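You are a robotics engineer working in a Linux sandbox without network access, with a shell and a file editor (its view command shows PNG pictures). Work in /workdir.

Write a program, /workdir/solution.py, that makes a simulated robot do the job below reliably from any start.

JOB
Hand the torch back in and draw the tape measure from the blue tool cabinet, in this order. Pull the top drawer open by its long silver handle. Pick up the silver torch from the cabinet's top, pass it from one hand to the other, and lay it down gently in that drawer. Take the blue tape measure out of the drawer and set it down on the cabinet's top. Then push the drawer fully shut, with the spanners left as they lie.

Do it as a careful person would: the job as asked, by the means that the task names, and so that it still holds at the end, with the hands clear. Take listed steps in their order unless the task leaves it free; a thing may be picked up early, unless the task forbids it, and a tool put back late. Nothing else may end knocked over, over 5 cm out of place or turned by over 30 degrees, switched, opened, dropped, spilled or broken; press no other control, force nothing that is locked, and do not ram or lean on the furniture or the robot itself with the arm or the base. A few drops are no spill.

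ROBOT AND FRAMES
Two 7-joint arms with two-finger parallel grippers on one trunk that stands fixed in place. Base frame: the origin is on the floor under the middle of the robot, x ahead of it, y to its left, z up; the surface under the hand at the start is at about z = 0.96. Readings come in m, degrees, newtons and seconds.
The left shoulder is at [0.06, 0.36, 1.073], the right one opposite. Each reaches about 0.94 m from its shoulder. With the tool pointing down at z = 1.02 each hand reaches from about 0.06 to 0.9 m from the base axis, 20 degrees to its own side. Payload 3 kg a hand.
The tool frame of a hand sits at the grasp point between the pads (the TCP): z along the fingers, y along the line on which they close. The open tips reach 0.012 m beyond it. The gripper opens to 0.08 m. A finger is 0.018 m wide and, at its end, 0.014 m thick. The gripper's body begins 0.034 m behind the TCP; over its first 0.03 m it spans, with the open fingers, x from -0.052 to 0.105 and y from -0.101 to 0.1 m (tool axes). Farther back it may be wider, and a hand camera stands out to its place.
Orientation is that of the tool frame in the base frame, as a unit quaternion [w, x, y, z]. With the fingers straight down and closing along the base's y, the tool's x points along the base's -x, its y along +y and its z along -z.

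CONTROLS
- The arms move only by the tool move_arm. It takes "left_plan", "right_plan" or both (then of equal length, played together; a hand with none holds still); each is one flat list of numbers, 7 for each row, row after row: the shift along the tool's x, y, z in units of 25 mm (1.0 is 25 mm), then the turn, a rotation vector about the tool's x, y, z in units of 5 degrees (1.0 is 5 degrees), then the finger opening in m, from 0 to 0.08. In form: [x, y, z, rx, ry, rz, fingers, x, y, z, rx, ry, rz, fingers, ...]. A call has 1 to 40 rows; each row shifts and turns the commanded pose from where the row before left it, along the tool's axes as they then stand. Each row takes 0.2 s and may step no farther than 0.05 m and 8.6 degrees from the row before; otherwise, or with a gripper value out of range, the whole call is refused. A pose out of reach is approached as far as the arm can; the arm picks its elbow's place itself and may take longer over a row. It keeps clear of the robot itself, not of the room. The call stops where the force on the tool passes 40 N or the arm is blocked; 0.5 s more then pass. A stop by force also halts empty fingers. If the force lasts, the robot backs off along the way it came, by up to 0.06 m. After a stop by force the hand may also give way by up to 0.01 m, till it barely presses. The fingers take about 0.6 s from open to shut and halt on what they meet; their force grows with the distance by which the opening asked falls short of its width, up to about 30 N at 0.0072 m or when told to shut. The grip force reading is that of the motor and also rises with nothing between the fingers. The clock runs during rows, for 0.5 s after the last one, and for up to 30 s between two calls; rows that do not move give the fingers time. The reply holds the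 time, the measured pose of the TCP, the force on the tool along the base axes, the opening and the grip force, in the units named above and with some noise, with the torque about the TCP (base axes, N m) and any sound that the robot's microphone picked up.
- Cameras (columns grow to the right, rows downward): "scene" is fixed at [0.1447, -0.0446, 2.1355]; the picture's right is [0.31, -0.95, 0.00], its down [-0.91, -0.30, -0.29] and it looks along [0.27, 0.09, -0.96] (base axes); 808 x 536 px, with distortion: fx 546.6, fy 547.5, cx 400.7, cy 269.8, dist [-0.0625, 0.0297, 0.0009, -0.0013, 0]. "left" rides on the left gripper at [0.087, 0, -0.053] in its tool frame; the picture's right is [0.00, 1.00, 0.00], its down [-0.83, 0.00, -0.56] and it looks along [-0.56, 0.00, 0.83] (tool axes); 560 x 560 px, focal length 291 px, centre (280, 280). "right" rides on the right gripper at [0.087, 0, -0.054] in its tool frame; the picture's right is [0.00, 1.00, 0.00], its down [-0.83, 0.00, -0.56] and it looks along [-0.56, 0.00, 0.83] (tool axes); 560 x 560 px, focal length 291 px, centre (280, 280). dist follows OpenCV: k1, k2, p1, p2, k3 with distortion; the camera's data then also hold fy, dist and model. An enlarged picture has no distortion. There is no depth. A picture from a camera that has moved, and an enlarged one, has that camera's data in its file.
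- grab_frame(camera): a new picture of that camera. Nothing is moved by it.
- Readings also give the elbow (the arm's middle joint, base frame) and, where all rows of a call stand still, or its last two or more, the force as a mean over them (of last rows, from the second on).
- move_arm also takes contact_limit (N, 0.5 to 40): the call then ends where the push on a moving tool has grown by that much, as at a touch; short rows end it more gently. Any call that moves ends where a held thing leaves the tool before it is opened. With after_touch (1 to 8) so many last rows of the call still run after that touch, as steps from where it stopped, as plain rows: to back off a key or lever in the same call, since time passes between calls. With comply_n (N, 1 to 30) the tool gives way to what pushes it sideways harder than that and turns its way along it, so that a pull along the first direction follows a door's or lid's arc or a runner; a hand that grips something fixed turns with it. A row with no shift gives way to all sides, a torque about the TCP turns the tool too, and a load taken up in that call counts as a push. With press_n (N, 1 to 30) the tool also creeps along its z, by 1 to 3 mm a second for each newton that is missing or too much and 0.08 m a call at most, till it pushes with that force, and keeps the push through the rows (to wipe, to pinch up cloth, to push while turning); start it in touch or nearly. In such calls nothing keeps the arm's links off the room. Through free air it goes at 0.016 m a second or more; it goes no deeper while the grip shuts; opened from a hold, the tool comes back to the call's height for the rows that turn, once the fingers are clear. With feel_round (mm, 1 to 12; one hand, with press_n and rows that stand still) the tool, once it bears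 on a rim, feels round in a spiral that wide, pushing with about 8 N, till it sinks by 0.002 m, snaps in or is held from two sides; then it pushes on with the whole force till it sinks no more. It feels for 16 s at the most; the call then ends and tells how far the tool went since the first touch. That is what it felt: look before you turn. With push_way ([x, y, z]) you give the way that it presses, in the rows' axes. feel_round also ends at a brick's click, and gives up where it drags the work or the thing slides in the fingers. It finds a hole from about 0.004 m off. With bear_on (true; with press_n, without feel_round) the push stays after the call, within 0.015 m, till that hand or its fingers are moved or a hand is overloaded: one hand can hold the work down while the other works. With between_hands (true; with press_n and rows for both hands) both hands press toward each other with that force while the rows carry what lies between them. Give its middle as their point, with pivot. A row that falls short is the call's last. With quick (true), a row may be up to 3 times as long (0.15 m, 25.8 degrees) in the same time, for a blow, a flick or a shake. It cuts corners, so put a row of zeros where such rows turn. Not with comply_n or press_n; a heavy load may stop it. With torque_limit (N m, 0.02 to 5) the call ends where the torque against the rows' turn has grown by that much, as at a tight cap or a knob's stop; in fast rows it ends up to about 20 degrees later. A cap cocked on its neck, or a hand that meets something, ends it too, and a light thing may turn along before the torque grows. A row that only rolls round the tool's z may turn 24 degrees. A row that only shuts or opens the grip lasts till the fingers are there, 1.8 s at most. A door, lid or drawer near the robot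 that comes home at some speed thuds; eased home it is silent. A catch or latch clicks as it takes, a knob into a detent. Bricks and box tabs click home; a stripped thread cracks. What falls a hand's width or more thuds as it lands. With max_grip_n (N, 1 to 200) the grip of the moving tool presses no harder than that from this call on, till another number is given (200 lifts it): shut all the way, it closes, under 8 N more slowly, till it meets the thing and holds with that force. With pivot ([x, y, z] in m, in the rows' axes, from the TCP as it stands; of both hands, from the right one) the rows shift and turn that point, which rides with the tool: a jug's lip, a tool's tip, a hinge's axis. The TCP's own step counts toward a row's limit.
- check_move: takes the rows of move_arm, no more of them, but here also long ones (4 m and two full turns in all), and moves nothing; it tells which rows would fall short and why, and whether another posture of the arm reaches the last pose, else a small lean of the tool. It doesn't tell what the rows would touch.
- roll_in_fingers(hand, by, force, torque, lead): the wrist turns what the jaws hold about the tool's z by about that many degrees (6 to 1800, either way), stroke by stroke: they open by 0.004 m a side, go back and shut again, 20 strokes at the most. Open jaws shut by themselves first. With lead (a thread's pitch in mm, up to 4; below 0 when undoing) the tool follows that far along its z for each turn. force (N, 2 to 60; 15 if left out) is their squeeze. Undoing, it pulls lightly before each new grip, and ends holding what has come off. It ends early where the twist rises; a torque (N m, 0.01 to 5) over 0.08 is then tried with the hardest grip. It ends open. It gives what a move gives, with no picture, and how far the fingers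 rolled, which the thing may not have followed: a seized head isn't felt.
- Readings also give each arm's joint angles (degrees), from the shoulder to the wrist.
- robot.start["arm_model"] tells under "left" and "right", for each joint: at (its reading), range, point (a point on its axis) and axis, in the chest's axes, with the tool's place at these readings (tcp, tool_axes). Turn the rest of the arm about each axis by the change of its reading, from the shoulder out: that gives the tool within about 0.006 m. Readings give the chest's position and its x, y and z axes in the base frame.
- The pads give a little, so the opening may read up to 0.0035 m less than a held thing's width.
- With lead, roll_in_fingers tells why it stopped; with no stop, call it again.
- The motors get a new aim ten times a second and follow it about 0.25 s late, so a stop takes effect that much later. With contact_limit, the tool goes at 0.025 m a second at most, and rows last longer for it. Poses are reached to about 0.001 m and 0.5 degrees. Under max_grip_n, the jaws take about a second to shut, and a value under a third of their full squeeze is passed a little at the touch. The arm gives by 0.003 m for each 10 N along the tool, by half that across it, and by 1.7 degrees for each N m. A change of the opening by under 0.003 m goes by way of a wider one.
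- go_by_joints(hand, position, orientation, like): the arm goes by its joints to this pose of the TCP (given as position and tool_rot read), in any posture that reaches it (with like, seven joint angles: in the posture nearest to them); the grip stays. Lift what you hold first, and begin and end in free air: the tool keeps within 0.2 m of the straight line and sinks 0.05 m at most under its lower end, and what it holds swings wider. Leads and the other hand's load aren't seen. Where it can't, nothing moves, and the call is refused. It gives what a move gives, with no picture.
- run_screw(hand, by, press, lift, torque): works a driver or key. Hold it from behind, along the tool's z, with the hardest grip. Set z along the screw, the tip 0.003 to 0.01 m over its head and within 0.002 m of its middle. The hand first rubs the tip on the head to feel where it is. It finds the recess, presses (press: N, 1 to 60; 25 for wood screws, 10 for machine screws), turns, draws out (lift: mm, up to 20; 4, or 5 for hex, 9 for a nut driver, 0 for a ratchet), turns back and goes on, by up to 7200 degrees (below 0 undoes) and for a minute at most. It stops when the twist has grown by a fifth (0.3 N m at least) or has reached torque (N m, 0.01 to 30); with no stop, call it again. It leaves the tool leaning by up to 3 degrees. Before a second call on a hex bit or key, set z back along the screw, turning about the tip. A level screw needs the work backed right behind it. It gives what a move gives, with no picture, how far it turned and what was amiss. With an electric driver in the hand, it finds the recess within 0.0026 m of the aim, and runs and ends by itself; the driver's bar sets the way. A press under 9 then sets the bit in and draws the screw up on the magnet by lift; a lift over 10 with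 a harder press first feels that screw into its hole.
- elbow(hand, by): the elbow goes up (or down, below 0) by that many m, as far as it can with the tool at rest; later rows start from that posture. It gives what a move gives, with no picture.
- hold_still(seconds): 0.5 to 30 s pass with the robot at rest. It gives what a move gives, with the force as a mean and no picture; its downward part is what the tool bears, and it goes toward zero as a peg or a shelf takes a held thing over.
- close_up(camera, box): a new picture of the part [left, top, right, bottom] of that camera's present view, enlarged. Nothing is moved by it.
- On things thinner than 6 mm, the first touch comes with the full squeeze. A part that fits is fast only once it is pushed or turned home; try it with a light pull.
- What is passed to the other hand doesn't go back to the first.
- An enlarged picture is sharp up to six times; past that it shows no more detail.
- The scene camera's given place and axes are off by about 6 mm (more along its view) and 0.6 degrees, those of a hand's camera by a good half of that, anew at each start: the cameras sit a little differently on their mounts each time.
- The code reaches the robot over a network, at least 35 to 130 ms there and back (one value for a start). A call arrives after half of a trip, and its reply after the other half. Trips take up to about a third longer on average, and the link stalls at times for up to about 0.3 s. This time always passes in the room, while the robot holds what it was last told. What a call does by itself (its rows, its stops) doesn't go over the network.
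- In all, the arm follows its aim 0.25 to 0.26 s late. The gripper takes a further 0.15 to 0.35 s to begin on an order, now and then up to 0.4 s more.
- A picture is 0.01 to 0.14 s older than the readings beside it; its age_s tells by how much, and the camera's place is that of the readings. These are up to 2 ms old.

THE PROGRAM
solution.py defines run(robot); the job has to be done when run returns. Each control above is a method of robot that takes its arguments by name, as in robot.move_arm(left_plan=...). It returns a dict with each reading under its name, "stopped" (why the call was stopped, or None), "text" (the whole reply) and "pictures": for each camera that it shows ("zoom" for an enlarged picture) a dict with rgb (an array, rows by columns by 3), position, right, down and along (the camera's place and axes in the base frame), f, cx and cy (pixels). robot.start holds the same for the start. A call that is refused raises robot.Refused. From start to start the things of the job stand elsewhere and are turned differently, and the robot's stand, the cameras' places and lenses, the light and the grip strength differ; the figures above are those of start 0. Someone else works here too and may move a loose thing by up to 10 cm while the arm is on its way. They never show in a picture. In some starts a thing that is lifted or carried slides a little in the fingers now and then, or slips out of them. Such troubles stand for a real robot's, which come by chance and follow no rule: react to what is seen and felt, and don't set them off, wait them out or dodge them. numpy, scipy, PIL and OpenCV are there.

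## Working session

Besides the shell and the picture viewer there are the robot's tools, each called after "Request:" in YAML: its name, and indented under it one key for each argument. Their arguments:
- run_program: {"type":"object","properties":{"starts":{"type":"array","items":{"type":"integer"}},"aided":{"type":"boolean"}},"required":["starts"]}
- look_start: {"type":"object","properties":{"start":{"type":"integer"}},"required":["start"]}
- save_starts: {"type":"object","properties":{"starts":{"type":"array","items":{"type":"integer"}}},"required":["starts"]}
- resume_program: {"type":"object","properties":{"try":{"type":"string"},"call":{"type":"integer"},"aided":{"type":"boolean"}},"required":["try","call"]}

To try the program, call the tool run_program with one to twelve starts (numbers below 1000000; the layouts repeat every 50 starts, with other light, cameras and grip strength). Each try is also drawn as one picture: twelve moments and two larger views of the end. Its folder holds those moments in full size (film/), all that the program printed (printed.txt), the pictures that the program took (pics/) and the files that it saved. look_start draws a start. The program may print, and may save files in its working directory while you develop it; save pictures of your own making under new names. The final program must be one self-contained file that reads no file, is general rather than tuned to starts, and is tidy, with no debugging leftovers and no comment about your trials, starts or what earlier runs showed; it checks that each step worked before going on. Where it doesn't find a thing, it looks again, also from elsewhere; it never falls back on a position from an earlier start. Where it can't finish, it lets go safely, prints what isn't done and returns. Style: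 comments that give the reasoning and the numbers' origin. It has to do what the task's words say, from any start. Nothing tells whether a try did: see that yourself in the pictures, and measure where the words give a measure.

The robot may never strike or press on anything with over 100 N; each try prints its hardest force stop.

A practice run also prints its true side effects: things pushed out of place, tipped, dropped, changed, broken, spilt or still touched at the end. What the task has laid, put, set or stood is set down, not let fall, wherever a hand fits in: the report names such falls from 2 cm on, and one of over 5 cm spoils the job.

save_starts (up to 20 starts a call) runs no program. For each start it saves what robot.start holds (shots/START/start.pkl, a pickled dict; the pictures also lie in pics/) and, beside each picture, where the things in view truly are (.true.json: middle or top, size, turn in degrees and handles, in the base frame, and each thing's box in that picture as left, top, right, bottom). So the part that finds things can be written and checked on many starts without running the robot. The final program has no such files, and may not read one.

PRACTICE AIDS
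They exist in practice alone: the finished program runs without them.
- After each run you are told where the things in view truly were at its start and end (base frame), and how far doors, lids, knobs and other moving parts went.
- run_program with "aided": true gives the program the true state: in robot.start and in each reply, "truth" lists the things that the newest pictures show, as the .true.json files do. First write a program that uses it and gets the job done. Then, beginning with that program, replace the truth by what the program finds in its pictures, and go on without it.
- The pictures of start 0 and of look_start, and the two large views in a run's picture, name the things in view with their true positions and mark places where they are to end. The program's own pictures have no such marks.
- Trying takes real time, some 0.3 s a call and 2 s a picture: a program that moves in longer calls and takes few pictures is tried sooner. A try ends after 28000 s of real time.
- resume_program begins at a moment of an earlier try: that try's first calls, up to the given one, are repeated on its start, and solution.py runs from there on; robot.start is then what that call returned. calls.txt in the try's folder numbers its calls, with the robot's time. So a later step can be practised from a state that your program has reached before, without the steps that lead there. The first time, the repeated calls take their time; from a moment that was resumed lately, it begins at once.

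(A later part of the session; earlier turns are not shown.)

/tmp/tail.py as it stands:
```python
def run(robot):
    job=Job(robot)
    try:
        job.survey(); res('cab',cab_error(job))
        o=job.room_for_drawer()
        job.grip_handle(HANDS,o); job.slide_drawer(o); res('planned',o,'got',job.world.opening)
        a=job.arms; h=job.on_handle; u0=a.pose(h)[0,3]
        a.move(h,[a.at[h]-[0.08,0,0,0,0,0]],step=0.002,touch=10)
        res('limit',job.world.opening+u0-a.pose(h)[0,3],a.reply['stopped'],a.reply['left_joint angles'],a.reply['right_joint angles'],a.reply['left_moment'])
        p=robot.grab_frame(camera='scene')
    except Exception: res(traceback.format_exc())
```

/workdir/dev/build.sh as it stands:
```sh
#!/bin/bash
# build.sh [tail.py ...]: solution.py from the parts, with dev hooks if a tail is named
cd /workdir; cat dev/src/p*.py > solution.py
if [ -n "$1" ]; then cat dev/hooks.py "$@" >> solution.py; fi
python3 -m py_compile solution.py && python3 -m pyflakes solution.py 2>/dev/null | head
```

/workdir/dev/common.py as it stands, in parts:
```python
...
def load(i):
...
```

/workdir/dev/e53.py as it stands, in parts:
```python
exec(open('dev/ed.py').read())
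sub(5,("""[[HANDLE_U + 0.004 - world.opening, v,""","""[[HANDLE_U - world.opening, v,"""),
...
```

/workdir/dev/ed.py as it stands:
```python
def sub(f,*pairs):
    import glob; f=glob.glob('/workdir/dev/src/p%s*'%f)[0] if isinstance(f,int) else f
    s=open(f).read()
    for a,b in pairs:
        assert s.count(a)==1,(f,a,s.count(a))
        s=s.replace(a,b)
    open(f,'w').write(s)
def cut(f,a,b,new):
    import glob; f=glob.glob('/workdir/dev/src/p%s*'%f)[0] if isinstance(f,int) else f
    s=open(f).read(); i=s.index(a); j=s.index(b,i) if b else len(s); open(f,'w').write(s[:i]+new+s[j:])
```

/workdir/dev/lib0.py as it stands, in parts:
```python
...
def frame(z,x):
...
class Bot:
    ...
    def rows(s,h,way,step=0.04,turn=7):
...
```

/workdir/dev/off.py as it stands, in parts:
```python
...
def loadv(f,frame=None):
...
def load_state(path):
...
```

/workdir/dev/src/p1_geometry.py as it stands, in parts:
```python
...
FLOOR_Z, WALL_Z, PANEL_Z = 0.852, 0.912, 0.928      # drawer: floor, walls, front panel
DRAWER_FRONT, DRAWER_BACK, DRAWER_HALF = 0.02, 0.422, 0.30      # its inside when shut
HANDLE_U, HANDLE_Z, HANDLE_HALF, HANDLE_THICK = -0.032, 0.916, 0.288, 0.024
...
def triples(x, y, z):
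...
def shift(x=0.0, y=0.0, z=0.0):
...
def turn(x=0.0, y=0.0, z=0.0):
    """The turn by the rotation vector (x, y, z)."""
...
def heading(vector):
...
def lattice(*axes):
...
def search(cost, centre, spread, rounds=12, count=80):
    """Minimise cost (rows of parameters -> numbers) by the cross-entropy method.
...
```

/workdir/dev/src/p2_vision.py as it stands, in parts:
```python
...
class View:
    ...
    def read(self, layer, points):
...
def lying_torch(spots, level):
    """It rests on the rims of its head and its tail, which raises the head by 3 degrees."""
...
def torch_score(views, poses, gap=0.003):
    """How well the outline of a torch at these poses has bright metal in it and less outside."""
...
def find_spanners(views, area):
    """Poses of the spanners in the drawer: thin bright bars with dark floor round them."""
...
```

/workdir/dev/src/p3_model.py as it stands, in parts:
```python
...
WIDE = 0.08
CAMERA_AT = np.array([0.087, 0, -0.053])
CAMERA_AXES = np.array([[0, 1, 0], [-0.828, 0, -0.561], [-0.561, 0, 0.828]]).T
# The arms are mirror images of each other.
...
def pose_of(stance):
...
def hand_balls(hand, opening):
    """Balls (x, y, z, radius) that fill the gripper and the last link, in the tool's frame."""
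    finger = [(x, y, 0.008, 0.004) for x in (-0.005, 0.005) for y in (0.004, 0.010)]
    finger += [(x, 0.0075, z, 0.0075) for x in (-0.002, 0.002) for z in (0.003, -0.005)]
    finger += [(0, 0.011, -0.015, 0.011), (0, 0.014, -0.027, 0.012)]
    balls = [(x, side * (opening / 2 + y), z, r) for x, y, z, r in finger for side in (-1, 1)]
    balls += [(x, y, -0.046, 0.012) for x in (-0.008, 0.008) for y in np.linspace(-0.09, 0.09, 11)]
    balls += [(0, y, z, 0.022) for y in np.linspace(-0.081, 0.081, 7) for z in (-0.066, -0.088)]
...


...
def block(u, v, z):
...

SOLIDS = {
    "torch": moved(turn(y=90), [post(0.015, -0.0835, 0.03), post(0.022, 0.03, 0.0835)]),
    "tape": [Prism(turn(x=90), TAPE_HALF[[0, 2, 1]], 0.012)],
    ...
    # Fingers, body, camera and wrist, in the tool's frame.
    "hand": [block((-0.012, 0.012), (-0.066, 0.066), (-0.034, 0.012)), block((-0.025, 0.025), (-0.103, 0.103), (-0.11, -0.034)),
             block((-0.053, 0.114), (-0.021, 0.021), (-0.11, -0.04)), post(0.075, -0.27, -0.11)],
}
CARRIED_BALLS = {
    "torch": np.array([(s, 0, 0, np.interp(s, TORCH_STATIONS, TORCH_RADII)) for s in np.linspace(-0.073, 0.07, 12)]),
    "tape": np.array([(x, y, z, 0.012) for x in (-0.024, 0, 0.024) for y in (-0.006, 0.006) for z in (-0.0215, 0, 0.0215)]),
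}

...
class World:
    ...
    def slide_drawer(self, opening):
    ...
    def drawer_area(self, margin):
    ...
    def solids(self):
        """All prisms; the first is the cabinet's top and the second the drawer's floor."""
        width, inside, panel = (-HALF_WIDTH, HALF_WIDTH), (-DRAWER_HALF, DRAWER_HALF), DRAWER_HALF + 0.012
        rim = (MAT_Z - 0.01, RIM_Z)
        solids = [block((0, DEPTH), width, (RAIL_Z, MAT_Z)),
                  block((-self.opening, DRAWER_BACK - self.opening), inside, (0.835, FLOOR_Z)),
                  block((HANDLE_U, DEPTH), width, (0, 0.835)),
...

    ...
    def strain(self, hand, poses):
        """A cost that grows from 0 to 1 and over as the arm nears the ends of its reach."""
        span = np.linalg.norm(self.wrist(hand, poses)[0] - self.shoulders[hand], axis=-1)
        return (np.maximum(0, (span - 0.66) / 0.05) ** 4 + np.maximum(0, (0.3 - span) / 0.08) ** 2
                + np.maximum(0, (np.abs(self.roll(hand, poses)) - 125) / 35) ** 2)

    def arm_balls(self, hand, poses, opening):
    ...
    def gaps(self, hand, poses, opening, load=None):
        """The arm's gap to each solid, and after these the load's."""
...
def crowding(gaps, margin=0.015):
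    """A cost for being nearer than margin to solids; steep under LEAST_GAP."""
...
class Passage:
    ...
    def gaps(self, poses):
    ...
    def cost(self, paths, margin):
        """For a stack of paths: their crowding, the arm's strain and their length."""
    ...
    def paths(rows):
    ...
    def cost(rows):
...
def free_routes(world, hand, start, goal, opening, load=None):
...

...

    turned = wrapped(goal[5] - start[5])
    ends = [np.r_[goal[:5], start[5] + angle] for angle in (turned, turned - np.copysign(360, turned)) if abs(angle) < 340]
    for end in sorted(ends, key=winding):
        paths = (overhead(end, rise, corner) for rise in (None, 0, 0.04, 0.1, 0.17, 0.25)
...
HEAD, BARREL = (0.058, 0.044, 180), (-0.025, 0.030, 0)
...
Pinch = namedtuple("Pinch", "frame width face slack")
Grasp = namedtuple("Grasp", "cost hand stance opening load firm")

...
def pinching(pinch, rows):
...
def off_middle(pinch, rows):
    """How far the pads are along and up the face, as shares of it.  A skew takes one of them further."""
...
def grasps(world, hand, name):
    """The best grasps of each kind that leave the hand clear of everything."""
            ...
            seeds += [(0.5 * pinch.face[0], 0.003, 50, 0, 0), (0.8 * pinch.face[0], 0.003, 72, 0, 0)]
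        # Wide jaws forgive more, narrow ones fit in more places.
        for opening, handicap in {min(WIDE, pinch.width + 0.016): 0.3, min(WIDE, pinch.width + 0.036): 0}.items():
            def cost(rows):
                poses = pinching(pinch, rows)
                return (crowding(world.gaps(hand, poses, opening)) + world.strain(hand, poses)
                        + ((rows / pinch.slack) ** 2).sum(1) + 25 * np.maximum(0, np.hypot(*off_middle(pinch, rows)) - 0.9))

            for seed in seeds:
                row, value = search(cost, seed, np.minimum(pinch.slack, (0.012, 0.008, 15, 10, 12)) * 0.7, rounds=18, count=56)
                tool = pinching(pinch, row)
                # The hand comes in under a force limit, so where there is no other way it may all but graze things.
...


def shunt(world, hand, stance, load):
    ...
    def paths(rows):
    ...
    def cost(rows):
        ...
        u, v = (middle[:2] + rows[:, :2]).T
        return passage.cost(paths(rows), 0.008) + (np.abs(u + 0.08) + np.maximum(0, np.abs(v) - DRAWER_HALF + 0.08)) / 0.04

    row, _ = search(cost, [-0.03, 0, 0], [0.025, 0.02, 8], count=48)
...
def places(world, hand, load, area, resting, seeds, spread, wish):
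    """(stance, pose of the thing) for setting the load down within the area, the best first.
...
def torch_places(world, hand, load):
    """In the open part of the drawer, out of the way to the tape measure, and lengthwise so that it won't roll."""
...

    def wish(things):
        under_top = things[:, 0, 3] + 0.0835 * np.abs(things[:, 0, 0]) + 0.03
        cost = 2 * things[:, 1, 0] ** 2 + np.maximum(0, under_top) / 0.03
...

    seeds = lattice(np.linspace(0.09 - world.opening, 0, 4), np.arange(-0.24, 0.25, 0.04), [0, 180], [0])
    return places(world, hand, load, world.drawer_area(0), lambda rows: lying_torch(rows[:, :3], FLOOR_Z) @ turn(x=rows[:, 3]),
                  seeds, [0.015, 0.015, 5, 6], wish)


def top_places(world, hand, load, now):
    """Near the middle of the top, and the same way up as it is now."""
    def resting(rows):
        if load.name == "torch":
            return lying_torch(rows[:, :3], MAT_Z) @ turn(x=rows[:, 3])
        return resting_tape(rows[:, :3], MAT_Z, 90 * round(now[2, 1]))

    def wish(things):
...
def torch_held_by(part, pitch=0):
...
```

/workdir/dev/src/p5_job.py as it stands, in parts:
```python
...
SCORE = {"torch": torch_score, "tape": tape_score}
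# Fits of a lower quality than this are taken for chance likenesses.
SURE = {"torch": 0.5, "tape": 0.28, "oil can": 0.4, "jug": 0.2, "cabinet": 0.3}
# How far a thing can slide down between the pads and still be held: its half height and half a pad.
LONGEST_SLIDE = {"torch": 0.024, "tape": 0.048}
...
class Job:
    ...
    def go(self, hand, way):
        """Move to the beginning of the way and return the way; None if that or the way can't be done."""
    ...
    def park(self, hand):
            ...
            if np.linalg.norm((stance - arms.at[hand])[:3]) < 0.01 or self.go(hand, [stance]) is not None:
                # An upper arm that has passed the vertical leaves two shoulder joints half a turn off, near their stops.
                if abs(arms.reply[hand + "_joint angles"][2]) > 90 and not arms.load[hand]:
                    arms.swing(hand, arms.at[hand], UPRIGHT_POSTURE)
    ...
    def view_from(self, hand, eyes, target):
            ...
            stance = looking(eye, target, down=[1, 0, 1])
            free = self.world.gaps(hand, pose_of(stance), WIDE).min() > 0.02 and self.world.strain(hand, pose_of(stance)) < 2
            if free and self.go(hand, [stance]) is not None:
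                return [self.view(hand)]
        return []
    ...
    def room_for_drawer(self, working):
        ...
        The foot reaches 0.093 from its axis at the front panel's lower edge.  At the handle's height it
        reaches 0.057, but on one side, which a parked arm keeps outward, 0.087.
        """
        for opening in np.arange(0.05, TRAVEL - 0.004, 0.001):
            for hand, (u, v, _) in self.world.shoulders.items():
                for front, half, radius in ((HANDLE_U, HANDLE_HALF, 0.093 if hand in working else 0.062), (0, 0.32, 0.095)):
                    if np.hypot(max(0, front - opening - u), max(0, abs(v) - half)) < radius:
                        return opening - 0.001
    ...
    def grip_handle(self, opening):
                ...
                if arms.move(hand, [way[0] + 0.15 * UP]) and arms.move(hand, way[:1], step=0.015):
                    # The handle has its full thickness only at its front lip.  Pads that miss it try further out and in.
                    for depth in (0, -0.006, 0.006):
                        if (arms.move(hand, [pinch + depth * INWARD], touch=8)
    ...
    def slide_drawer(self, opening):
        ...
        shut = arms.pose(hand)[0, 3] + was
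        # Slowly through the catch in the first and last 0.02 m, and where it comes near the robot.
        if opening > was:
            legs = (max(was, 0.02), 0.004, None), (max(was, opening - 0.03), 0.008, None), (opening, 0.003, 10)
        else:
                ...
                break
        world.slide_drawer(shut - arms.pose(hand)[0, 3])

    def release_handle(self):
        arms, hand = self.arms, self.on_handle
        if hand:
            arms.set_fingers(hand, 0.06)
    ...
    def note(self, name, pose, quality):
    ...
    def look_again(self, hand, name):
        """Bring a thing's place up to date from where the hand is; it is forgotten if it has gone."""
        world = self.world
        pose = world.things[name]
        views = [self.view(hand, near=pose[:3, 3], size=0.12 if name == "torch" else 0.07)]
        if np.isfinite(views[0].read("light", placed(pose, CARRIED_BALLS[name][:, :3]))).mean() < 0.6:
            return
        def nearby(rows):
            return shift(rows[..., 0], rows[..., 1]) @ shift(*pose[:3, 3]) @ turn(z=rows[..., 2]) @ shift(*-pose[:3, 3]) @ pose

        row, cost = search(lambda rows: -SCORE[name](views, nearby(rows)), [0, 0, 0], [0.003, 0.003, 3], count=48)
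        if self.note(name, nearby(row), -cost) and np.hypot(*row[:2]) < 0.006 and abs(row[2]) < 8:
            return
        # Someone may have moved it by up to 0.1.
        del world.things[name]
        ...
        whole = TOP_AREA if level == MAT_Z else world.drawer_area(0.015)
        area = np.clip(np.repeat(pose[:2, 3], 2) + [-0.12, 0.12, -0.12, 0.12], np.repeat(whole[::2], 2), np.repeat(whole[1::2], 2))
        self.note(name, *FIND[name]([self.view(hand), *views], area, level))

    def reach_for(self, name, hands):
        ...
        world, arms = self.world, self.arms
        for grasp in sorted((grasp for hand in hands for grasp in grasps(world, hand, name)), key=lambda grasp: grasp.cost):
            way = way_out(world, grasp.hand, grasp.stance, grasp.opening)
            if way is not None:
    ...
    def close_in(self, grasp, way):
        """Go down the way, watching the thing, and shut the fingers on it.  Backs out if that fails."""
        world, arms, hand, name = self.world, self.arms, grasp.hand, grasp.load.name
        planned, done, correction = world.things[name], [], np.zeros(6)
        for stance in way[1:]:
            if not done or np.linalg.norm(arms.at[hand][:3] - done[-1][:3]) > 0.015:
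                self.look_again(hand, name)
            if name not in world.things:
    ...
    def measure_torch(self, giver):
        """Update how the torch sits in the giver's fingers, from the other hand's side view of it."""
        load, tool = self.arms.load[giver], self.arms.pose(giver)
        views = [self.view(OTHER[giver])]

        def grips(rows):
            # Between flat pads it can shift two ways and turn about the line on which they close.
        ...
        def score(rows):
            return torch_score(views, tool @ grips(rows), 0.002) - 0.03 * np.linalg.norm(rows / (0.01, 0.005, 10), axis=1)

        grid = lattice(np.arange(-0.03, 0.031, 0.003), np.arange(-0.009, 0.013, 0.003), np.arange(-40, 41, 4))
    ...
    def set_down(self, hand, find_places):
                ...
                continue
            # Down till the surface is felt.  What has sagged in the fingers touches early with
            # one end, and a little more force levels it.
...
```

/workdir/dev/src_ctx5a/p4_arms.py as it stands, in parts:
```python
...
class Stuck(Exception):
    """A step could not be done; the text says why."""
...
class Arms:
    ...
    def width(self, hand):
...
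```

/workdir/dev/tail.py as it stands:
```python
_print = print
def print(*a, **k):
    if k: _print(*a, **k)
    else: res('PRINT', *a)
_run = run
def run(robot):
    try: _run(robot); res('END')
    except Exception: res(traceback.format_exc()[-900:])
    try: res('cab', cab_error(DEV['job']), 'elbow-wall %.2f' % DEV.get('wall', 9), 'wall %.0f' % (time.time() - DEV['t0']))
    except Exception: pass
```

```bash
cd /workdir && python3 - <<'EOF'
exec(open('dev/ed.py').read())
sub(5,('''# How far a thing can slide down''','''# To confirm a thing at the very place where it was seen.  From close by the fingers hide much of the tape measure.
STILL_THERE = {"torch": 0.5, "tape": 0.15}
# How far a thing can slide down'''),
('''        if self.note(name, nearby(row), -cost) and np.hypot(*row[:2]) < 0.006 and abs(row[2]) < 8:
            return
''','''        if -cost > STILL_THERE[name] and np.hypot(*row[:2]) < 0.006 and abs(row[2]) < 8:
            world.things[name] = nearby(row)
            return
'''))
EOF
cat dev/src/p2_vision.py
```

```text
# ---------------------------------------------------------------- pictures

class View:
    """One picture with its camera.  Readings are NaN where it shows nothing of a point."""

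    def __init__(self, picture, frame, mount=(0, 0, 0)):
        """frame takes base axes to the working ones; mount corrects the camera's place."""
        self.lens = picture
        axes = np.column_stack([picture["right"], picture["down"], picture["along"]])
        self.axes = frame[:3, :3] @ axes
        self.eye = placed(frame, [picture["position"]])[0] + self.axes @ mount
        self.screens = []
        red, green, blue = cv2.split(cv2.GaussianBlur(picture["rgb"].astype(np.float32), (0, 0), 0.8))
        # Logarithms and ratios do not change with the lighting; the added constants
        # keep the grain of dark pixels from counting as contrast or colour.
        warm = np.maximum(red, green)
        self.layers = {"light": np.log((red + green + blue) / 3 + 10),
                       "blue": (blue - warm) / (blue + warm + 20),
                       "brass": (np.minimum(red, green) - blue) / (blue + warm + 20)}

    def reframe(self, spot):
        step = np.linalg.inv(flat_pose(spot, 0))
        self.axes, self.eye = step[:3, :3] @ self.axes, placed(step, [self.eye])[0]

    def project(self, points):
        """Pixel columns and rows, counted from the picture's corner, and depths."""
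        x, y, depth = np.moveaxis((points - self.eye) @ self.axes, -1, 0)
        depth = np.maximum(depth, 1e-3)
        x, y = np.clip(x / depth, -2, 2), np.clip(y / depth, -2, 2)
        if "dist" in self.lens:
            k1, k2, p1, p2, k3 = self.lens["dist"]
            r2 = x * x + y * y
            gain = 1 + r2 * (k1 + r2 * (k2 + r2 * k3))
            x, y = (x * gain + 2 * p1 * x * y + p2 * (r2 + 2 * x * x),
                    y * gain + 2 * p2 * x * y + p1 * (r2 + 2 * y * y))
        return (self.lens["cx"] + self.lens["f"] * x,
                self.lens["cy"] + self.lens.get("fy", self.lens["f"]) * y, depth)

    def blank(self, balls):
        """Take what these balls (x, y, z, radius) cover out of the picture."""
        covered = np.zeros(self.layers["light"].shape, np.uint8)
        for column, row, depth, radius in zip(*self.project(balls[:, :3]), balls[:, 3]):
            if depth > 2 * radius:
                size = 1.2 * (radius + 0.002) * self.lens["f"] / depth
                cv2.circle(covered, (int(column), int(row)), int(size), 1, -1)
        for layer in self.layers.values():
            layer[covered > 0] = np.nan

    def read(self, layer, points):
        column, row, _ = self.project(points)
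        column = np.where(self.screened(points), -9, column)
        maps = [(m - 0.5).astype(np.float32).reshape(-1, m.shape[-1]) for m in (column, row)]
        values = cv2.remap(self.layers[layer], *maps, cv2.INTER_LINEAR, borderValue=np.nan)
        return values.reshape(column.shape)

    def screened(self, points):
        """Which points in the drawer lie behind a screen: a level sheet (u from, u to, z)."""
        hidden = np.zeros(points.shape[:-1], bool)
        for near, far, z in self.screens:
            share = (z - points[..., 2]) / (self.eye[2] - points[..., 2] + 1e-9)
            u = points[..., 0] + share * (self.eye[0] - points[..., 0])
            hidden |= (share > 0) & (share < 1) & (u > near) & (u < far)
        return hidden & (points[..., 2] < RAIL_Z)

    def step(self, layer, inside, outside, scale):
        """How much higher the layer is inside than outside, from -1 to 1.

        Saturating at scale makes a long faint edge count for more than one glint.
        """
        return np.tanh((self.read(layer, inside) - self.read(layer, outside)) / scale)


def agreement(votes):
    """The mean of the votes (places x points, one array a view) that could be read.

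    Half of one view's points are added as abstentions where fewer than all of them
    were seen, so that a glimpse of a thing never scores as high as the whole of it.
    """
    full = votes[0].shape[-1]
    votes = np.concatenate(votes, -1)
    seen = np.isfinite(votes).sum(-1)
    return np.nansum(votes, -1) / np.maximum(seen, (seen + full) / 2)


def camera_mount(picture, tool, opening):
    """How far a hand's camera sits off its given place, along the camera's axes.

    The border between each dark pad and its white finger is always in view at a
    known place.  Its three corners in the tool's frame are from the gripper's shape.
    """
    view = View(picture, np.linalg.inv(tool))
    corners = np.array([[0.009, 0.0095, 0.0085], [0.009, 0.0095, -0.0046], [-0.009, 0.0083, -0.0054]])
    share = np.linspace(0.1, 0.9, 8)[:, None]
    border = np.vstack([a + share * (b - a) for a, b in zip(corners, corners[1:])]) + [0, opening / 2, 0]
    to_white = np.repeat([[0, 1, 0], [0, 0.5, -0.87]], len(share), axis=0)

    def finger_score(mounts, side):
        points, across = border * [1, side, 1] - (mounts @ view.axes.T)[:, None], to_white * [1, side, 1]
        return agreement([view.step("light", points + gap * across, points - gap * across, 1.0)
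                          for gap in (0.0005, 0.0015)])

    def score(mounts):
        # One finger alone fits all along its line of sight, so the worse of the two counts.
        return np.minimum(finger_score(mounts, 1), finger_score(mounts, -1))

    # The mounts are off by some 2 mm across the view and 4 mm along it; the grid covers five times that.
    sideways, along = np.arange(-0.012, 0.0121, 0.001), np.arange(-0.02, 0.0201, 0.001)
    mount, quality = best_fits(score, lattice(sideways, sideways, along), [0.001] * 3, tries=3)[0]
    return mount if quality > 0.3 else np.zeros(3)


def rim_score(views, spots, gap):
    """How well a blue rim runs round a grey mat for cabinets at these spots (x, y, heading)."""
    share = np.linspace(-0.95, 0.95, 14)
    edge = np.vstack([triples(side, share, 0) for side in (-1, 1)] + [triples(share, side, 0) for side in (-1, 1)])
    outward = np.trunc(edge)
    edge = edge * [DEPTH / 2 - RIM_WIDTH, HALF_WIDTH - RIM_WIDTH, 0] + [DEPTH / 2, 0, 0]
    poses = flat_pose(spots, 0)
    points, outward = placed(poses, edge), outward @ np.swapaxes(poses[:, :3, :3], 1, 2)
    votes = []
    for view in views:
        # Where the rim's inner wall faces the camera, the blue begins down at the mat.
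        points[..., 2] = np.where(((view.eye - points) * outward).sum(-1) < 0, MAT_Z, RIM_Z)
        votes.append(view.step("blue", points + gap * outward, points - gap * outward, 0.1))
    return votes


def find_cabinet(views):
    """The cabinet's spot, to some 15 mm, from views in base axes; None if it isn't seen."""
    for view in views:
        # Thicken the rim to the grid's step, or the grid would miss it.
        size = int(0.012 * view.lens["f"] / (view.eye[2] - MAT_Z)) | 1
        view.layers["blue"] = cv2.dilate(view.layers["blue"], np.ones((size, size), np.uint8))

    def score(spots):
        return sum(np.nansum(votes, -1) for votes in rim_score(views, spots, 0.012))

    # Anywhere in reach, with its front turned more or less to the robot.
    grid = lattice(np.arange(0.2, 0.9, 0.015), np.arange(-0.7, 0.7, 0.015), np.arange(-60, 61, 3))
    grid = grid[np.abs(grid[:, 2] - heading(grid)) < 40]
    spot, votes = best_fits(score, grid, [0.012, 0.012, 2.5], tries=8)[0]
    return spot if votes > 20 else None


def refine_cabinet(views):
    """The spot of the cabinet near the views' origin, and the quality of the fit."""
    grid = lattice(np.arange(-0.04, 0.041, 0.005), np.arange(-0.04, 0.041, 0.005), np.arange(-4, 4.1, 1))
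    spot, _ = best_fits(lambda s: agreement(rim_score(views, s, 0.005)), grid, [0.004, 0.004, 0.8], tries=3)[0]
    spot, cost = search(lambda s: -agreement(rim_score(views, s, 0.002)), spot, [0.002, 0.002, 0.4])
    return spot, -cost


def lying_torch(spots, level):
    """It rests on the rims of its head and its tail, which raises the head by 3 degrees."""
    return flat_pose(spots, level + 0.019) @ turn(y=-3)


def torch_score(views, poses, gap=0.003):
    """How well the outline of a torch at these poses has bright metal in it and less outside."""
    stations = np.linspace(-0.078, 0.078, 12)
    radius = np.interp(stations, TORCH_STATIONS, TORCH_RADII)[:, None]
    middle = placed(poses, triples(stations, 0, 0))
    # Both ends are rounded, so the side stops a little short of the full length.
    ends = placed(poses, triples([-0.0805, 0.0815], 0, 0))
    end_radius = np.array([[TORCH_RADII[0]], [TORCH_RADII[-1]]])
    axis = poses[:, None, :3, 0]
    votes = []
    for view in views:
        side = unit(np.cross(axis, middle - view.eye))
        parts = []
        for across in (side, -side):
            outside = middle + (radius + gap) * across
            parts += [view.step("light", middle + (radius - gap) * across, outside, 0.4),
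                      view.step("light", middle + 0.25 * radius * across, outside, 0.4)]
        # Each round end shows as an ellipse, whose outer half belongs to the outline.
        sight = unit(ends - view.eye)
        side = unit(np.cross(axis, sight))
        outward = unit(np.cross(sight, side)) * [[-1], [1]]
        bulge = np.cross(side, axis)
        bulge *= np.sign((bulge * outward).sum(-1, keepdims=True))
        # But the tail's face mirrors the dark ground, so there the brightness ends at the nearer half.
        bulge[:, 0] *= -np.sign((bulge[:, 0] * sight[:, 0]).sum(-1, keepdims=True))
        for sideways in (-0.6, -0.2, 0.2, 0.6):
            edge = ends + end_radius * (sideways * side + np.sqrt(1 - sideways ** 2) * bulge)
            parts.append(view.step("light", edge - gap * outward, edge + gap * outward, 0.4))
        votes.append(np.concatenate(parts, -1))
    return agreement(votes)


def find_torch(views, area, level):
    """Pose and quality of the best torch lying at this level in area = (u from, u to, v from, v to)."""
    grid = lattice(np.arange(area[0], area[1], 0.012), np.arange(area[2], area[3], 0.012), np.arange(0, 360, 15))
    fits = best_fits(lambda s: torch_score(views, lying_torch(s, level), 0.007), grid, [0.008, 0.008, 8], tries=4)
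    # Both ends look much alike at first, so each fit is also tried the other way round.
    seeds = [spot + [0, 0, flip] for spot, _ in fits for flip in (0, 180)]
    spot, cost = min((search(lambda s: -torch_score(views, lying_torch(s, level)), seed, [0.005, 0.005, 4])
                      for seed in seeds), key=lambda fit: fit[1])
    return lying_torch(spot, level), -cost


def find_oil_can(views):
    """Pose (x along the spout) and quality of the blue can with its brass spout."""
    def body_score(spots):
        axis = triples(spots[:, :1], spots[:, 1:2], MAT_Z + np.linspace(0.01, 0.065, 6))
        votes = []
        for view in views:
            side = unit(np.cross([0, 0, 1], axis - view.eye))
            votes += [np.concatenate([view.step("blue", axis + r * side, axis + np.sign(r) * 0.047 * side, 0.15)
                                      for r in (-0.032, -0.01, 0.01, 0.032)], -1)]
        return agreement(votes)

    def spout_score(spots):
        spout = placed(flat_pose(spots, MAT_Z), triples(
            [0, 0, 0.01, 0.02, 0.03, 0.045, 0.06, 0.075, 0.09, 0.105], 0,
            [0.105, 0.12, 0.155, 0.165, 0.172, 0.178, 0.181, 0.183, 0.183, 0.183]))
        return agreement([np.tanh(view.read("brass", spout) / 0.15) for view in views])

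    grid = lattice(np.arange(0.04, DEPTH - 0.04, 0.008), np.arange(0.04 - HALF_WIDTH, HALF_WIDTH - 0.04, 0.008))
    body, quality = best_fits(body_score, grid, [0.006, 0.006], tries=3)[0]
    near = np.arange(-0.008, 0.009, 0.004)
    spot, _ = best_fits(spout_score, lattice(body[0] + near, body[1] + near, np.arange(0, 360, 3)),
                        [0.003, 0.003, 3], tries=2)[0]
    return flat_pose(spot, MAT_Z), quality


def find_jug(views):
    """Pose and quality of the clear jug, which shows by the bright lines of its rim and foot."""
    angle = np.radians(np.arange(0, 360, 10))
    ring = triples(np.cos(angle), np.sin(angle), 0)

    def score(spots):
        votes = []
        for view in views:
            parts = []
            for radius, height, points in ((0.0585, 0.145, ring), (0.042, 0.003, ring[::2])):
                centre = triples(spots[:, :1], spots[:, 1:], MAT_Z + height)
                parts.append(view.step("light", centre + radius * points, centre + (radius + 0.006) * points, 0.1))
            votes.append(np.concatenate(parts, -1))
        return agreement(votes)

    grid = lattice(np.arange(0.05, DEPTH - 0.05, 0.003), np.arange(0.05 - HALF_WIDTH, HALF_WIDTH - 0.05, 0.003))
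    spot, quality = best_fits(score, grid, [0.003, 0.003], tries=3)[0]
    return shift(*spot, MAT_Z), quality


def find_spanners(views, area):
    """Poses of the spanners in the drawer: thin bright bars with dark floor round them."""
    along = np.linspace(-0.06, 0.06, 9)
    ends = np.array([-1, -1, 1, 1])
    inside = triples(np.r_[along, along, 0.072 * ends], np.r_[0 * along, 0 * along, 0.008 * np.array([-1, 1, -1, 1])], 0)
    outside = triples(np.r_[along, along, 0.097 * ends], np.r_[0 * along + 0.012, 0 * along - 0.012, 0 * ends], 0)

    def score(spots):
        poses = flat_pose(spots, FLOOR_Z + SPANNER_HALF[2])
        return agreement([view.step("light", placed(poses, inside), placed(poses, outside), 0.4) for view in views])

    grid = lattice(np.arange(area[0], area[1], 0.02), np.arange(area[2], area[3], 0.007), np.arange(-90, 90, 6))
    across = grid[np.abs(grid[:, 2]) > 45]
    grid = np.vstack([grid, across + [0.007, 0, 0], across + [0.014, 0, 0]])
    spanners = []
    for spot, quality in best_fits(score, grid, [0.015, 0.006, 4], tries=10):
        pose = flat_pose(spot, FLOOR_Z + SPANNER_HALF[2])
        if quality > 0.55 and all(abs((np.linalg.inv(known) @ pose)[1, 3]) > 0.025 for known in spanners):
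            spanners.append(pose)
    return spanners


def tape_surface():
    """The tape measure's skin in patches 0.004 square, and points on its edges.

    A patch is a point, a normal as long as its share of that square, and whether it is blue.
    """
    corners = np.array(TAPE_OUTLINE + TAPE_OUTLINE[:1])
    run = np.r_[0, np.cumsum(np.linalg.norm(np.diff(corners, axis=0), axis=1))]
    x, z = (np.interp(np.arange(0, run[-1], 0.004), run, each) for each in corners.T)
    outline = triples(x, 0, z)
    normals = unit(np.cross([0, -1, 0], np.roll(outline, 1, 0) - np.roll(outline, -1, 0)))
    patches, edges = [], []
    for k, (point, normal) in enumerate(zip(outline, normals)):
        for y in np.arange(-0.014, 0.015, 0.004):
            lock = np.hypot(point[0] - 0.02, point[2] - 0.027) < 0.009 and abs(y) < 0.008
            patches.append([*(point + 0.003 * lock * normal + [0, y, 0]), *normal, lock])
        if k % 2:
            edges += [[*(point + [0, side * 0.0155, 0]), *(np.cos(a) * normal + [0, side * np.sin(a), 0])]
                      for side in (-1, 1) for a in (0.1, 0.55, 1.0, 1.45)]
    for side in (-1, 1):
        # Each face has a raised blue disc, with a steel clip on one and a black label on the other.
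        half_x, half_z = (0.012, 0.024) if side > 0 else (0.02, 0.012)
        for x, z in lattice(*[np.arange(-0.030, 0.031, 0.004)] * 2):
            disc = np.hypot(x, z) < 0.027
            if z < 0 or np.hypot(x, z) < 0.032:
                patches.append([x - 0.002, side * (0.018 if disc else 0.016), z, 0, side, 0,
                                disc and (abs(x) > half_x or abs(z) > half_z)])
        # From the edge only the discs' rims show, and only till the case hides them.
        for angle in np.radians(np.arange(0, 360, 9)):
            x, z = np.cos(angle), np.sin(angle)
            patches.append([0.026 * x - 0.002, side * 0.018, 0.026 * z, 0.6 * x, 0.8 * side, 0.6 * z, True])
    return np.array(patches), np.array(edges)


TAPE_PATCHES, TAPE_EDGES = tape_surface()
# The lock, and the foot of each disc.
TAPE_BLUE_PARTS = [(0.022, 0, 0.029), (-0.002, -0.018, -0.019), (-0.002, 0.018, -0.019)]


def tape_score(views, poses, every=1):
    """How well the blue and the dark outline of a tape measure at these poses fit, summed over the views."""
    patches, edges = TAPE_PATCHES[::every], TAPE_EDGES[::every]
    to_world = np.swapaxes(poses[:, :3, :3], 1, 2)
    points, normals = placed(poses, patches[:, :3]), patches[:, 3:6] @ to_world
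    rims, outward = placed(poses, edges[:, :3]), edges[:, 3:] @ to_world
    total = 0
    for view in views:
        area = every * np.maximum(0, (normals * unit(view.eye - points)).sum(-1))
        blue = np.clip(view.read("blue", points) / 0.08 - 0.4, 0, 1)
        match = np.nansum(area * np.where(patches[:, 6], 2 * blue - 1, -blue), -1)
        # A face seen square on has some 100 blue patches, the edge a third of that.  Dividing by
        # the root of the number, as in a correlation, keeps the two comparable.
        total += match / np.sqrt(100 * (area * patches[:, 6] * np.isfinite(blue)).sum(-1) + 500)
        grazing = np.exp(-((outward * unit(view.eye - rims)).sum(-1) / 0.2) ** 2)
        darker = view.step("light", rims + 0.002 * outward, rims - 0.002 * outward, 0.25)
        total += 0.5 * np.nansum(grazing * darker, -1) / grazing.sum(-1)
    return total


def resting_tape(spots, level, roll):
    """Standing on its foot (roll 0) or lying on one of its faces (roll 90 or -90)."""
    return flat_pose(spots, level + TAPE_HALF[1 if roll else 2]) @ turn(x=roll)


def find_tape(views, area, level):
    """Pose and quality of the best tape measure resting at this level in the area."""
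    places = lattice(np.arange(area[0], area[1], 0.004), np.arange(area[2], area[3], 0.004))
    around = 0.035 * turn(z=np.arange(0, 360, 45))[:, :3, 0]
    fits = []
    for roll, tries in ((0, 5), (90, 2), (-90, 2)):
        def score(spots, every=1):
            return tape_score(views, resting_tape(spots, level, roll), every)

        # Only those poses are tried that put a blue part of it on a small blue spot of a picture.
        grid = []
        for part in placed(resting_tape([0, 0, 0], level, roll), TAPE_BLUE_PARTS):
            blue = [view.read("blue", triples(*places.T, part[2])[:, None] + np.vstack([0 * around[0], around])) > 0.08
                    for view in views]
            likely = sum(each[:, 0] * (8 - each[:, 1:].sum(1)) for each in blue) + RANDOM.random(len(places))
            for yaw in range(0, 360, 15):
                chosen = places[np.argsort(-likely)[:60]] - placed(turn(z=yaw), [part])[0, :2]
                grid.append(triples(*chosen.T, yaw))
        for spot, _ in best_fits(lambda spots: score(spots, 7), np.vstack(grid), [0.005, 0.005, 10], tries):
            spot, cost = search(lambda spots: -score(spots), spot, [0.003, 0.003, 6], rounds=8, count=40)
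            fits.append((resting_tape(spot, level, roll), -cost))
    return max(fits, key=lambda fit: fit[1])
```

```bash
cd /workdir && cat > dev/e64.py <<'EOF'
import glob,pickle,numpy as np,collections
moved=collections.Counter(); n=0
for d in sorted(glob.glob('/workdir/runs/03[1-8]_*')):
    seen={}
    for f in sorted(glob.glob(d+'/v*.pkl')):
        for t in pickle.load(open(f,'rb'))['truth'] or []:
            if 'centre' in t and t['name'] not in ('torch','tape measure') and 'drawer' not in t['name'] and 'spanner' not in t['name']:
                p=np.array(t['centre']); seen.setdefault(t['name'],p)
                if np.linalg.norm(p-seen[t['name']])>.004: moved[d.split('/')[-1],t['name']]+=1
    n+=1
print(n,moved,list(seen))
EOF
python3 dev/e64.py; dev/build.sh; awk 'length>120{print FILENAME": "FNR": "length}' dev/src/*.py; du -sh runs
```

```text
82 Counter() ['oil can']
dev/src/p2_vision.py: 250: 121
dev/src/p3_model.py: 95: 128
dev/src/p3_model.py: 100: 124
dev/src/p3_model.py: 304: 123
dev/src/p3_model.py: 379: 124
dev/src/p3_model.py: 382: 127
dev/src/p3_model.py: 407: 123
dev/src/p3_model.py: 455: 127
dev/src/p5_job.py: 74: 121
dev/src/p5_job.py: 100: 125
dev/src/p5_job.py: 184: 124
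dev/src/p5_job.py: 215: 121
dev/src/p5_job.py: 325: 127
dev/src/p5_job.py: 335: 131
dev/src/p5_job.py: 341: 124
dev/src/p5_job.py: 410: 122
4.3G	runs
```

```bash
cd /workdir && cp -r dev/src dev/src_ctx6a && python3 - <<'EOF'
exec(open('dev/ed.py').read())
sub(2,('''    along = np.linspace(-0.06, 0.06, 9)
    ends = np.array([-1, -1, 1, 1])
    inside = triples(np.r_[along, along, 0.072 * ends], np.r_[0 * along, 0 * along, 0.008 * np.array([-1, 1, -1, 1])], 0)
    outside = triples(np.r_[along, along, 0.097 * ends], np.r_[0 * along + 0.012, 0 * along - 0.012, 0 * ends], 0)
''','''    # Pairs of points on and off it: to either side of the shank, and beyond the jaws at both ends.
    shank, jaws = lattice(np.linspace(-0.06, 0.06, 9), [-1, 1], [0]), lattice([-1, 1], [-1, 1], [0])
    inside = np.vstack([shank * [1, 0, 0], jaws * [0.072, 0.008, 0]])
    outside = np.vstack([shank * [1, 0.012, 0], jaws * [0.097, 0, 0]])
'''))
sub(3,('''    "hand": [block((-0.012, 0.012), (-0.066, 0.066), (-0.034, 0.012)), block((-0.025, 0.025), (-0.103, 0.103), (-0.11, -0.034)),
''','''    "hand": [block((-0.012, 0.012), (-0.066, 0.066), (-0.034, 0.012)),
             block((-0.025, 0.025), (-0.103, 0.103), (-0.11, -0.034)),
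'''),
('''    "tape": np.array([(x, y, z, 0.012) for x in (-0.024, 0, 0.024) for y in (-0.006, 0.006) for z in (-0.0215, 0, 0.0215)]),
''','''    "tape": lattice([-0.024, 0, 0.024], [-0.006, 0.006], [-0.0215, 0, 0.0215], [0.012]),
'''),
('''    ends = [np.r_[goal[:5], start[5] + angle] for angle in (turned, turned - np.copysign(360, turned)) if abs(angle) < 340]
''','''    either_way = turned, turned - np.copysign(360, turned)
    ends = [np.r_[goal[:5], start[5] + angle] for angle in either_way if abs(angle) < 340]
'''),
('''                poses = pinching(pinch, rows)
                return (crowding(world.gaps(hand, poses, opening)) + world.strain(hand, poses)
                        + ((rows / pinch.slack) ** 2).sum(1) + 25 * np.maximum(0, np.hypot(*off_middle(pinch, rows)) - 0.9))

            for seed in seeds:
                row, value = search(cost, seed, np.minimum(pinch.slack, (0.012, 0.008, 15, 10, 12)) * 0.7, rounds=18, count=56)
''','''                poses, off = pinching(pinch, rows), np.hypot(*off_middle(pinch, rows))
                return (crowding(world.gaps(hand, poses, opening)) + world.strain(hand, poses)
                        + ((rows / pinch.slack) ** 2).sum(1) + 25 * np.maximum(0, off - 0.9))

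            for seed in seeds:
                row, value = search(cost, seed, spread, rounds=18, count=56)
'''),
('''        # Wide jaws forgive more''','''        spread = 0.7 * np.minimum(pinch.slack, (0.012, 0.008, 15, 10, 12))
        # Wide jaws forgive more'''),
('''        return passage.cost(paths(rows), 0.008) + (np.abs(u + 0.08) + np.maximum(0, np.abs(v) - DRAWER_HALF + 0.08)) / 0.04
''','''        to_go = np.abs(u + 0.08) + np.maximum(0, np.abs(v) - DRAWER_HALF + 0.08)
        return passage.cost(paths(rows), 0.008) + to_go / 0.04
'''),
('''    def wish(things):
        under_top =''','''    def resting(rows):
        return lying_torch(rows[:, :3], FLOOR_Z) @ turn(x=rows[:, 3])

    def wish(things):
        under_top ='''),
('''    return places(world, hand, load, world.drawer_area(0), lambda rows: lying_torch(rows[:, :3], FLOOR_Z) @ turn(x=rows[:, 3]),
                  seeds, [0.015, 0.015, 5, 6], wish)''','''    return places(world, hand, load, world.drawer_area(0), resting, seeds, [0.015, 0.015, 5, 6], wish)'''),
('''    """Balls (x, y, z, radius) that fill the gripper and the last link, in the tool's frame."""
''','''    """Balls (x, y, z, radius) that fill the gripper and the last link, in the tool's frame.

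    The sizes are the gripper's given ones, filled in from its outline in the cameras.
    """
'''),
('''CAMERA_AT = np.array([0.087, 0, -0.053])
''','''# A hand camera's given place, and its right, down and along, in the tool's frame.
CAMERA_AT = np.array([0.087, 0, -0.053])
'''),
('''SOLIDS = {
''','''# What stands in a hand's way, in each thing's own frame, rounded up from its measured size.
SOLIDS = {
'''),
('''CARRIED_BALLS = {
''','''# The same for what a hand carries, as balls.
CARRIED_BALLS = {
'''),
('''        """A cost that grows from 0 to 1 and over as the arm nears the ends of its reach."""
''','''        """A cost that grows from 0 to 1 and over as the arm nears the ends of its reach.

        It is 1 with the wrist 0.71 (stretched) or 0.22 (folded) from the shoulder, or at a roll of 160.
        """
'''),
('''        """All prisms; the first is the cabinet's top and the second the drawer's floor."""
''','''        """All prisms; the first is the cabinet's top and the second the drawer's floor.

        Below 0.835 the lower drawers with their handles count as one block.
        """
'''),
('''Grasp = namedtuple(''','''# A pinch as a hand can make it.  firm: it is near enough the middle to carry the thing by.
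Grasp = namedtuple('''),
)
sub(5,('''            # An upper arm that has passed the vertical leaves two shoulder joints half a turn off, near their stops.
''','''            # An upper arm that has passed the vertical leaves two joints half a turn off, near their stops.
'''),
('''            free = self.world.gaps(hand, pose_of(stance), WIDE).min() > 0.02 and self.world.strain(hand, pose_of(stance)) < 2
            if free and self.go(hand, [stance]) is not None:
''','''            if (self.world.gaps(hand, pose_of(stance), WIDE).min() > 0.02
                    and self.world.strain(hand, pose_of(stance)) < 2 and self.go(hand, [stance]) is not None):
'''),
('''                for front, half, radius in ((HANDLE_U, HANDLE_HALF, 0.093 if hand in working else 0.062), (0, 0.32, 0.095)):
''','''                handle, panel = (HANDLE_U, HANDLE_HALF, 0.093 if hand in working else 0.062), (0, 0.32, 0.095)
                for front, half, radius in (handle, panel):
'''),
('''        reaches 0.057, but on one side, which a parked arm keeps outward, 0.087.
''','''        reaches 0.057, but on one side, which a parked arm keeps outward, 0.087.  A few mm are kept clear.
'''),
('''                    # The handle has its full thickness only at its front lip.  Pads that miss it try further out and in.
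''','''                    # Only the handle's front lip has its full thickness.  Pads that miss it try further out and in.
'''),
('''        # Slowly through the catch in the first and last 0.02 m, and where it comes near the robot.
''','''        # Slowly through the catch in the first and last 0.02 m, and where it comes near the robot.
        # The force limits lie well over the runners' 3 N and the catch's 10 N.
'''),
('''        world.slide_drawer(shut - arms.pose(hand)[0, 3])
''','''        world.slide_drawer(shut - arms.pose(hand)[0, 3])
        # The hand's travel is the drawer's only if the handle is still between the pads.
        if arms.width(hand) < HANDLE_THICK / 2:
            raise Stuck("the drawer's handle slipped out of the fingers")
'''),
('''            return shift(rows[..., 0], rows[..., 1]) @ shift(*pose[:3, 3]) @ turn(z=rows[..., 2]) @ shift(*-pose[:3, 3]) @ pose
''','''            middle = pose[:3, 3]
            return shift(rows[..., 0], rows[..., 1]) @ shift(*middle) @ turn(z=rows[..., 2]) @ shift(*-middle) @ pose
'''),
('''        area = np.clip(np.repeat(pose[:2, 3], 2) + [-0.12, 0.12, -0.12, 0.12], np.repeat(whole[::2], 2), np.repeat(whole[1::2], 2))
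''','''        area = np.clip(pose[:2, 3:] + [-0.12, 0.12], *np.reshape(whole, (2, 2)).T[..., None]).ravel()
'''),
('''        for grasp in sorted((grasp for hand in hands for grasp in grasps(world, hand, name)), key=lambda grasp: grasp.cost):
''','''        choice = [grasp for hand in hands for grasp in grasps(world, hand, name)]
        for grasp in sorted(choice, key=lambda grasp: grasp.cost):
'''),
('''            return torch_score(views, tool @ grips(rows), 0.002) - 0.03 * np.linalg.norm(rows / (0.01, 0.005, 10), axis=1)
''','''            # Of two fits that are nearly as good, the one with less sliding is the likelier.
            slid = np.linalg.norm(rows / (0.01, 0.005, 10), axis=1)
            return torch_score(views, tool @ grips(rows), 0.002) - 0.03 * slid
'''),
('''        """Update how the torch sits in the giver's fingers, from the other hand's side view of it."""
''','''        """Update how the torch sits in the giver's fingers, from the other hand's side view of it.

        True if it has slid so far that the meeting has to be planned anew.
        """
'''),
('''# Fits of a lower quality than this are taken for chance likenesses.
''','''# Fits of a lower quality than this are taken for chance likenesses.  Each figure lies
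# between what the thing itself scores and what the mat, the rim or a spanner does.
'''),
('''        """Bring a thing's place up to date from where the hand is; it is forgotten if it has gone."""
''','''        """Bring a thing's place up to date from where the hand is; it is forgotten if it has gone.

        A picture in which most of its place is hidden changes nothing.
        """
'''),
('''        """Go down the way, watching the thing, and shut the fingers on it.  Backs out if that fails."""
''','''        """Go down the way, watching the thing, and shut the fingers on it.  Backs out if that fails.

        The open jaws leave at least 0.008 to each side, so a shift up to that is followed; after a
        larger one the grasp is planned anew.  The width that they come to tells whether they hold it.
        """
'''),
('''            # Down till the surface is felt.  What has sagged''','''            # Down till the surface is felt, at about the thing's own weight.  What has sagged'''),
)
sub(5,('''            # Down till the surface is felt, at about the thing's own weight.  What has sagged in the fingers touches early with
            # one end, and a little more force levels it.
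''','''            # Down till the surface is felt, with little more than the thing's own weight.  What has
            # sagged in the fingers touches early with one end, and a little more force levels it.
'''))
EOF
dev/build.sh; awk 'length>120{print FILENAME": "FNR": "length}' dev/src/*.py
python3 - <<'EOF'
import numpy as np
pose=np.eye(4); pose[:2,3]=[.05,.3]; whole=(0.02,.44,-.32,.32)
print(np.clip(pose[:2, 3:] + [-0.12, 0.12], *np.reshape(whole, (2, 2)).T[..., None]).ravel(), np.clip(np.repeat(pose[:2, 3], 2) + [-0.12, 0.12, -0.12, 0.12], np.repeat(whole[::2], 2), np.repeat(whole[1::2], 2)))
EOF
cat > dev/e65.py <<'EOF'
exec(open('/workdir/dev/off.py').read())
fs=sorted(glob.glob('/workdir/runs/038_start103/v*.pkl'))
vs=[loadv(f) for f in fs[2:4]]; print([v.d['where'][-2:] for v in vs])
w,d=load_state('/workdir/runs/038_start103/state_draw_tape.pkl')
print([np.r_[p[:2,3],heading(p[:3,0])] for p in find_spanners(vs,w.drawer_area(.01))],[np.r_[p[:2,3],heading(p[:3,0])] for p in w.spanners])
print(CARRIED_BALLS['tape'].shape,len(grasps(w,'left','tape')),len(torch_places(w,'left',torch_held_by(HEAD))))
EOF
python3 dev/e65.py
```

```text
[0.02 0.17 0.18 0.32] [0.02 0.17 0.18 0.32]
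[['views_of_drawer', 'view_from'], ['views_of_drawer', 'view_from']]
[array([-0.113, -0.168, -1.424]), array([-0.115,  0.168, -4.535]), array([-0.105, -0.001, -1.715])] [array([-0.113, -0.168, -1.385]), array([-0.114,  0.168, -4.624]), array([-0.105, -0.001, -1.759])]
(18, 4) 6 8
```

```bash
cd /workdir && dev/build.sh dev/tail.py
```

```text
(no output)
```

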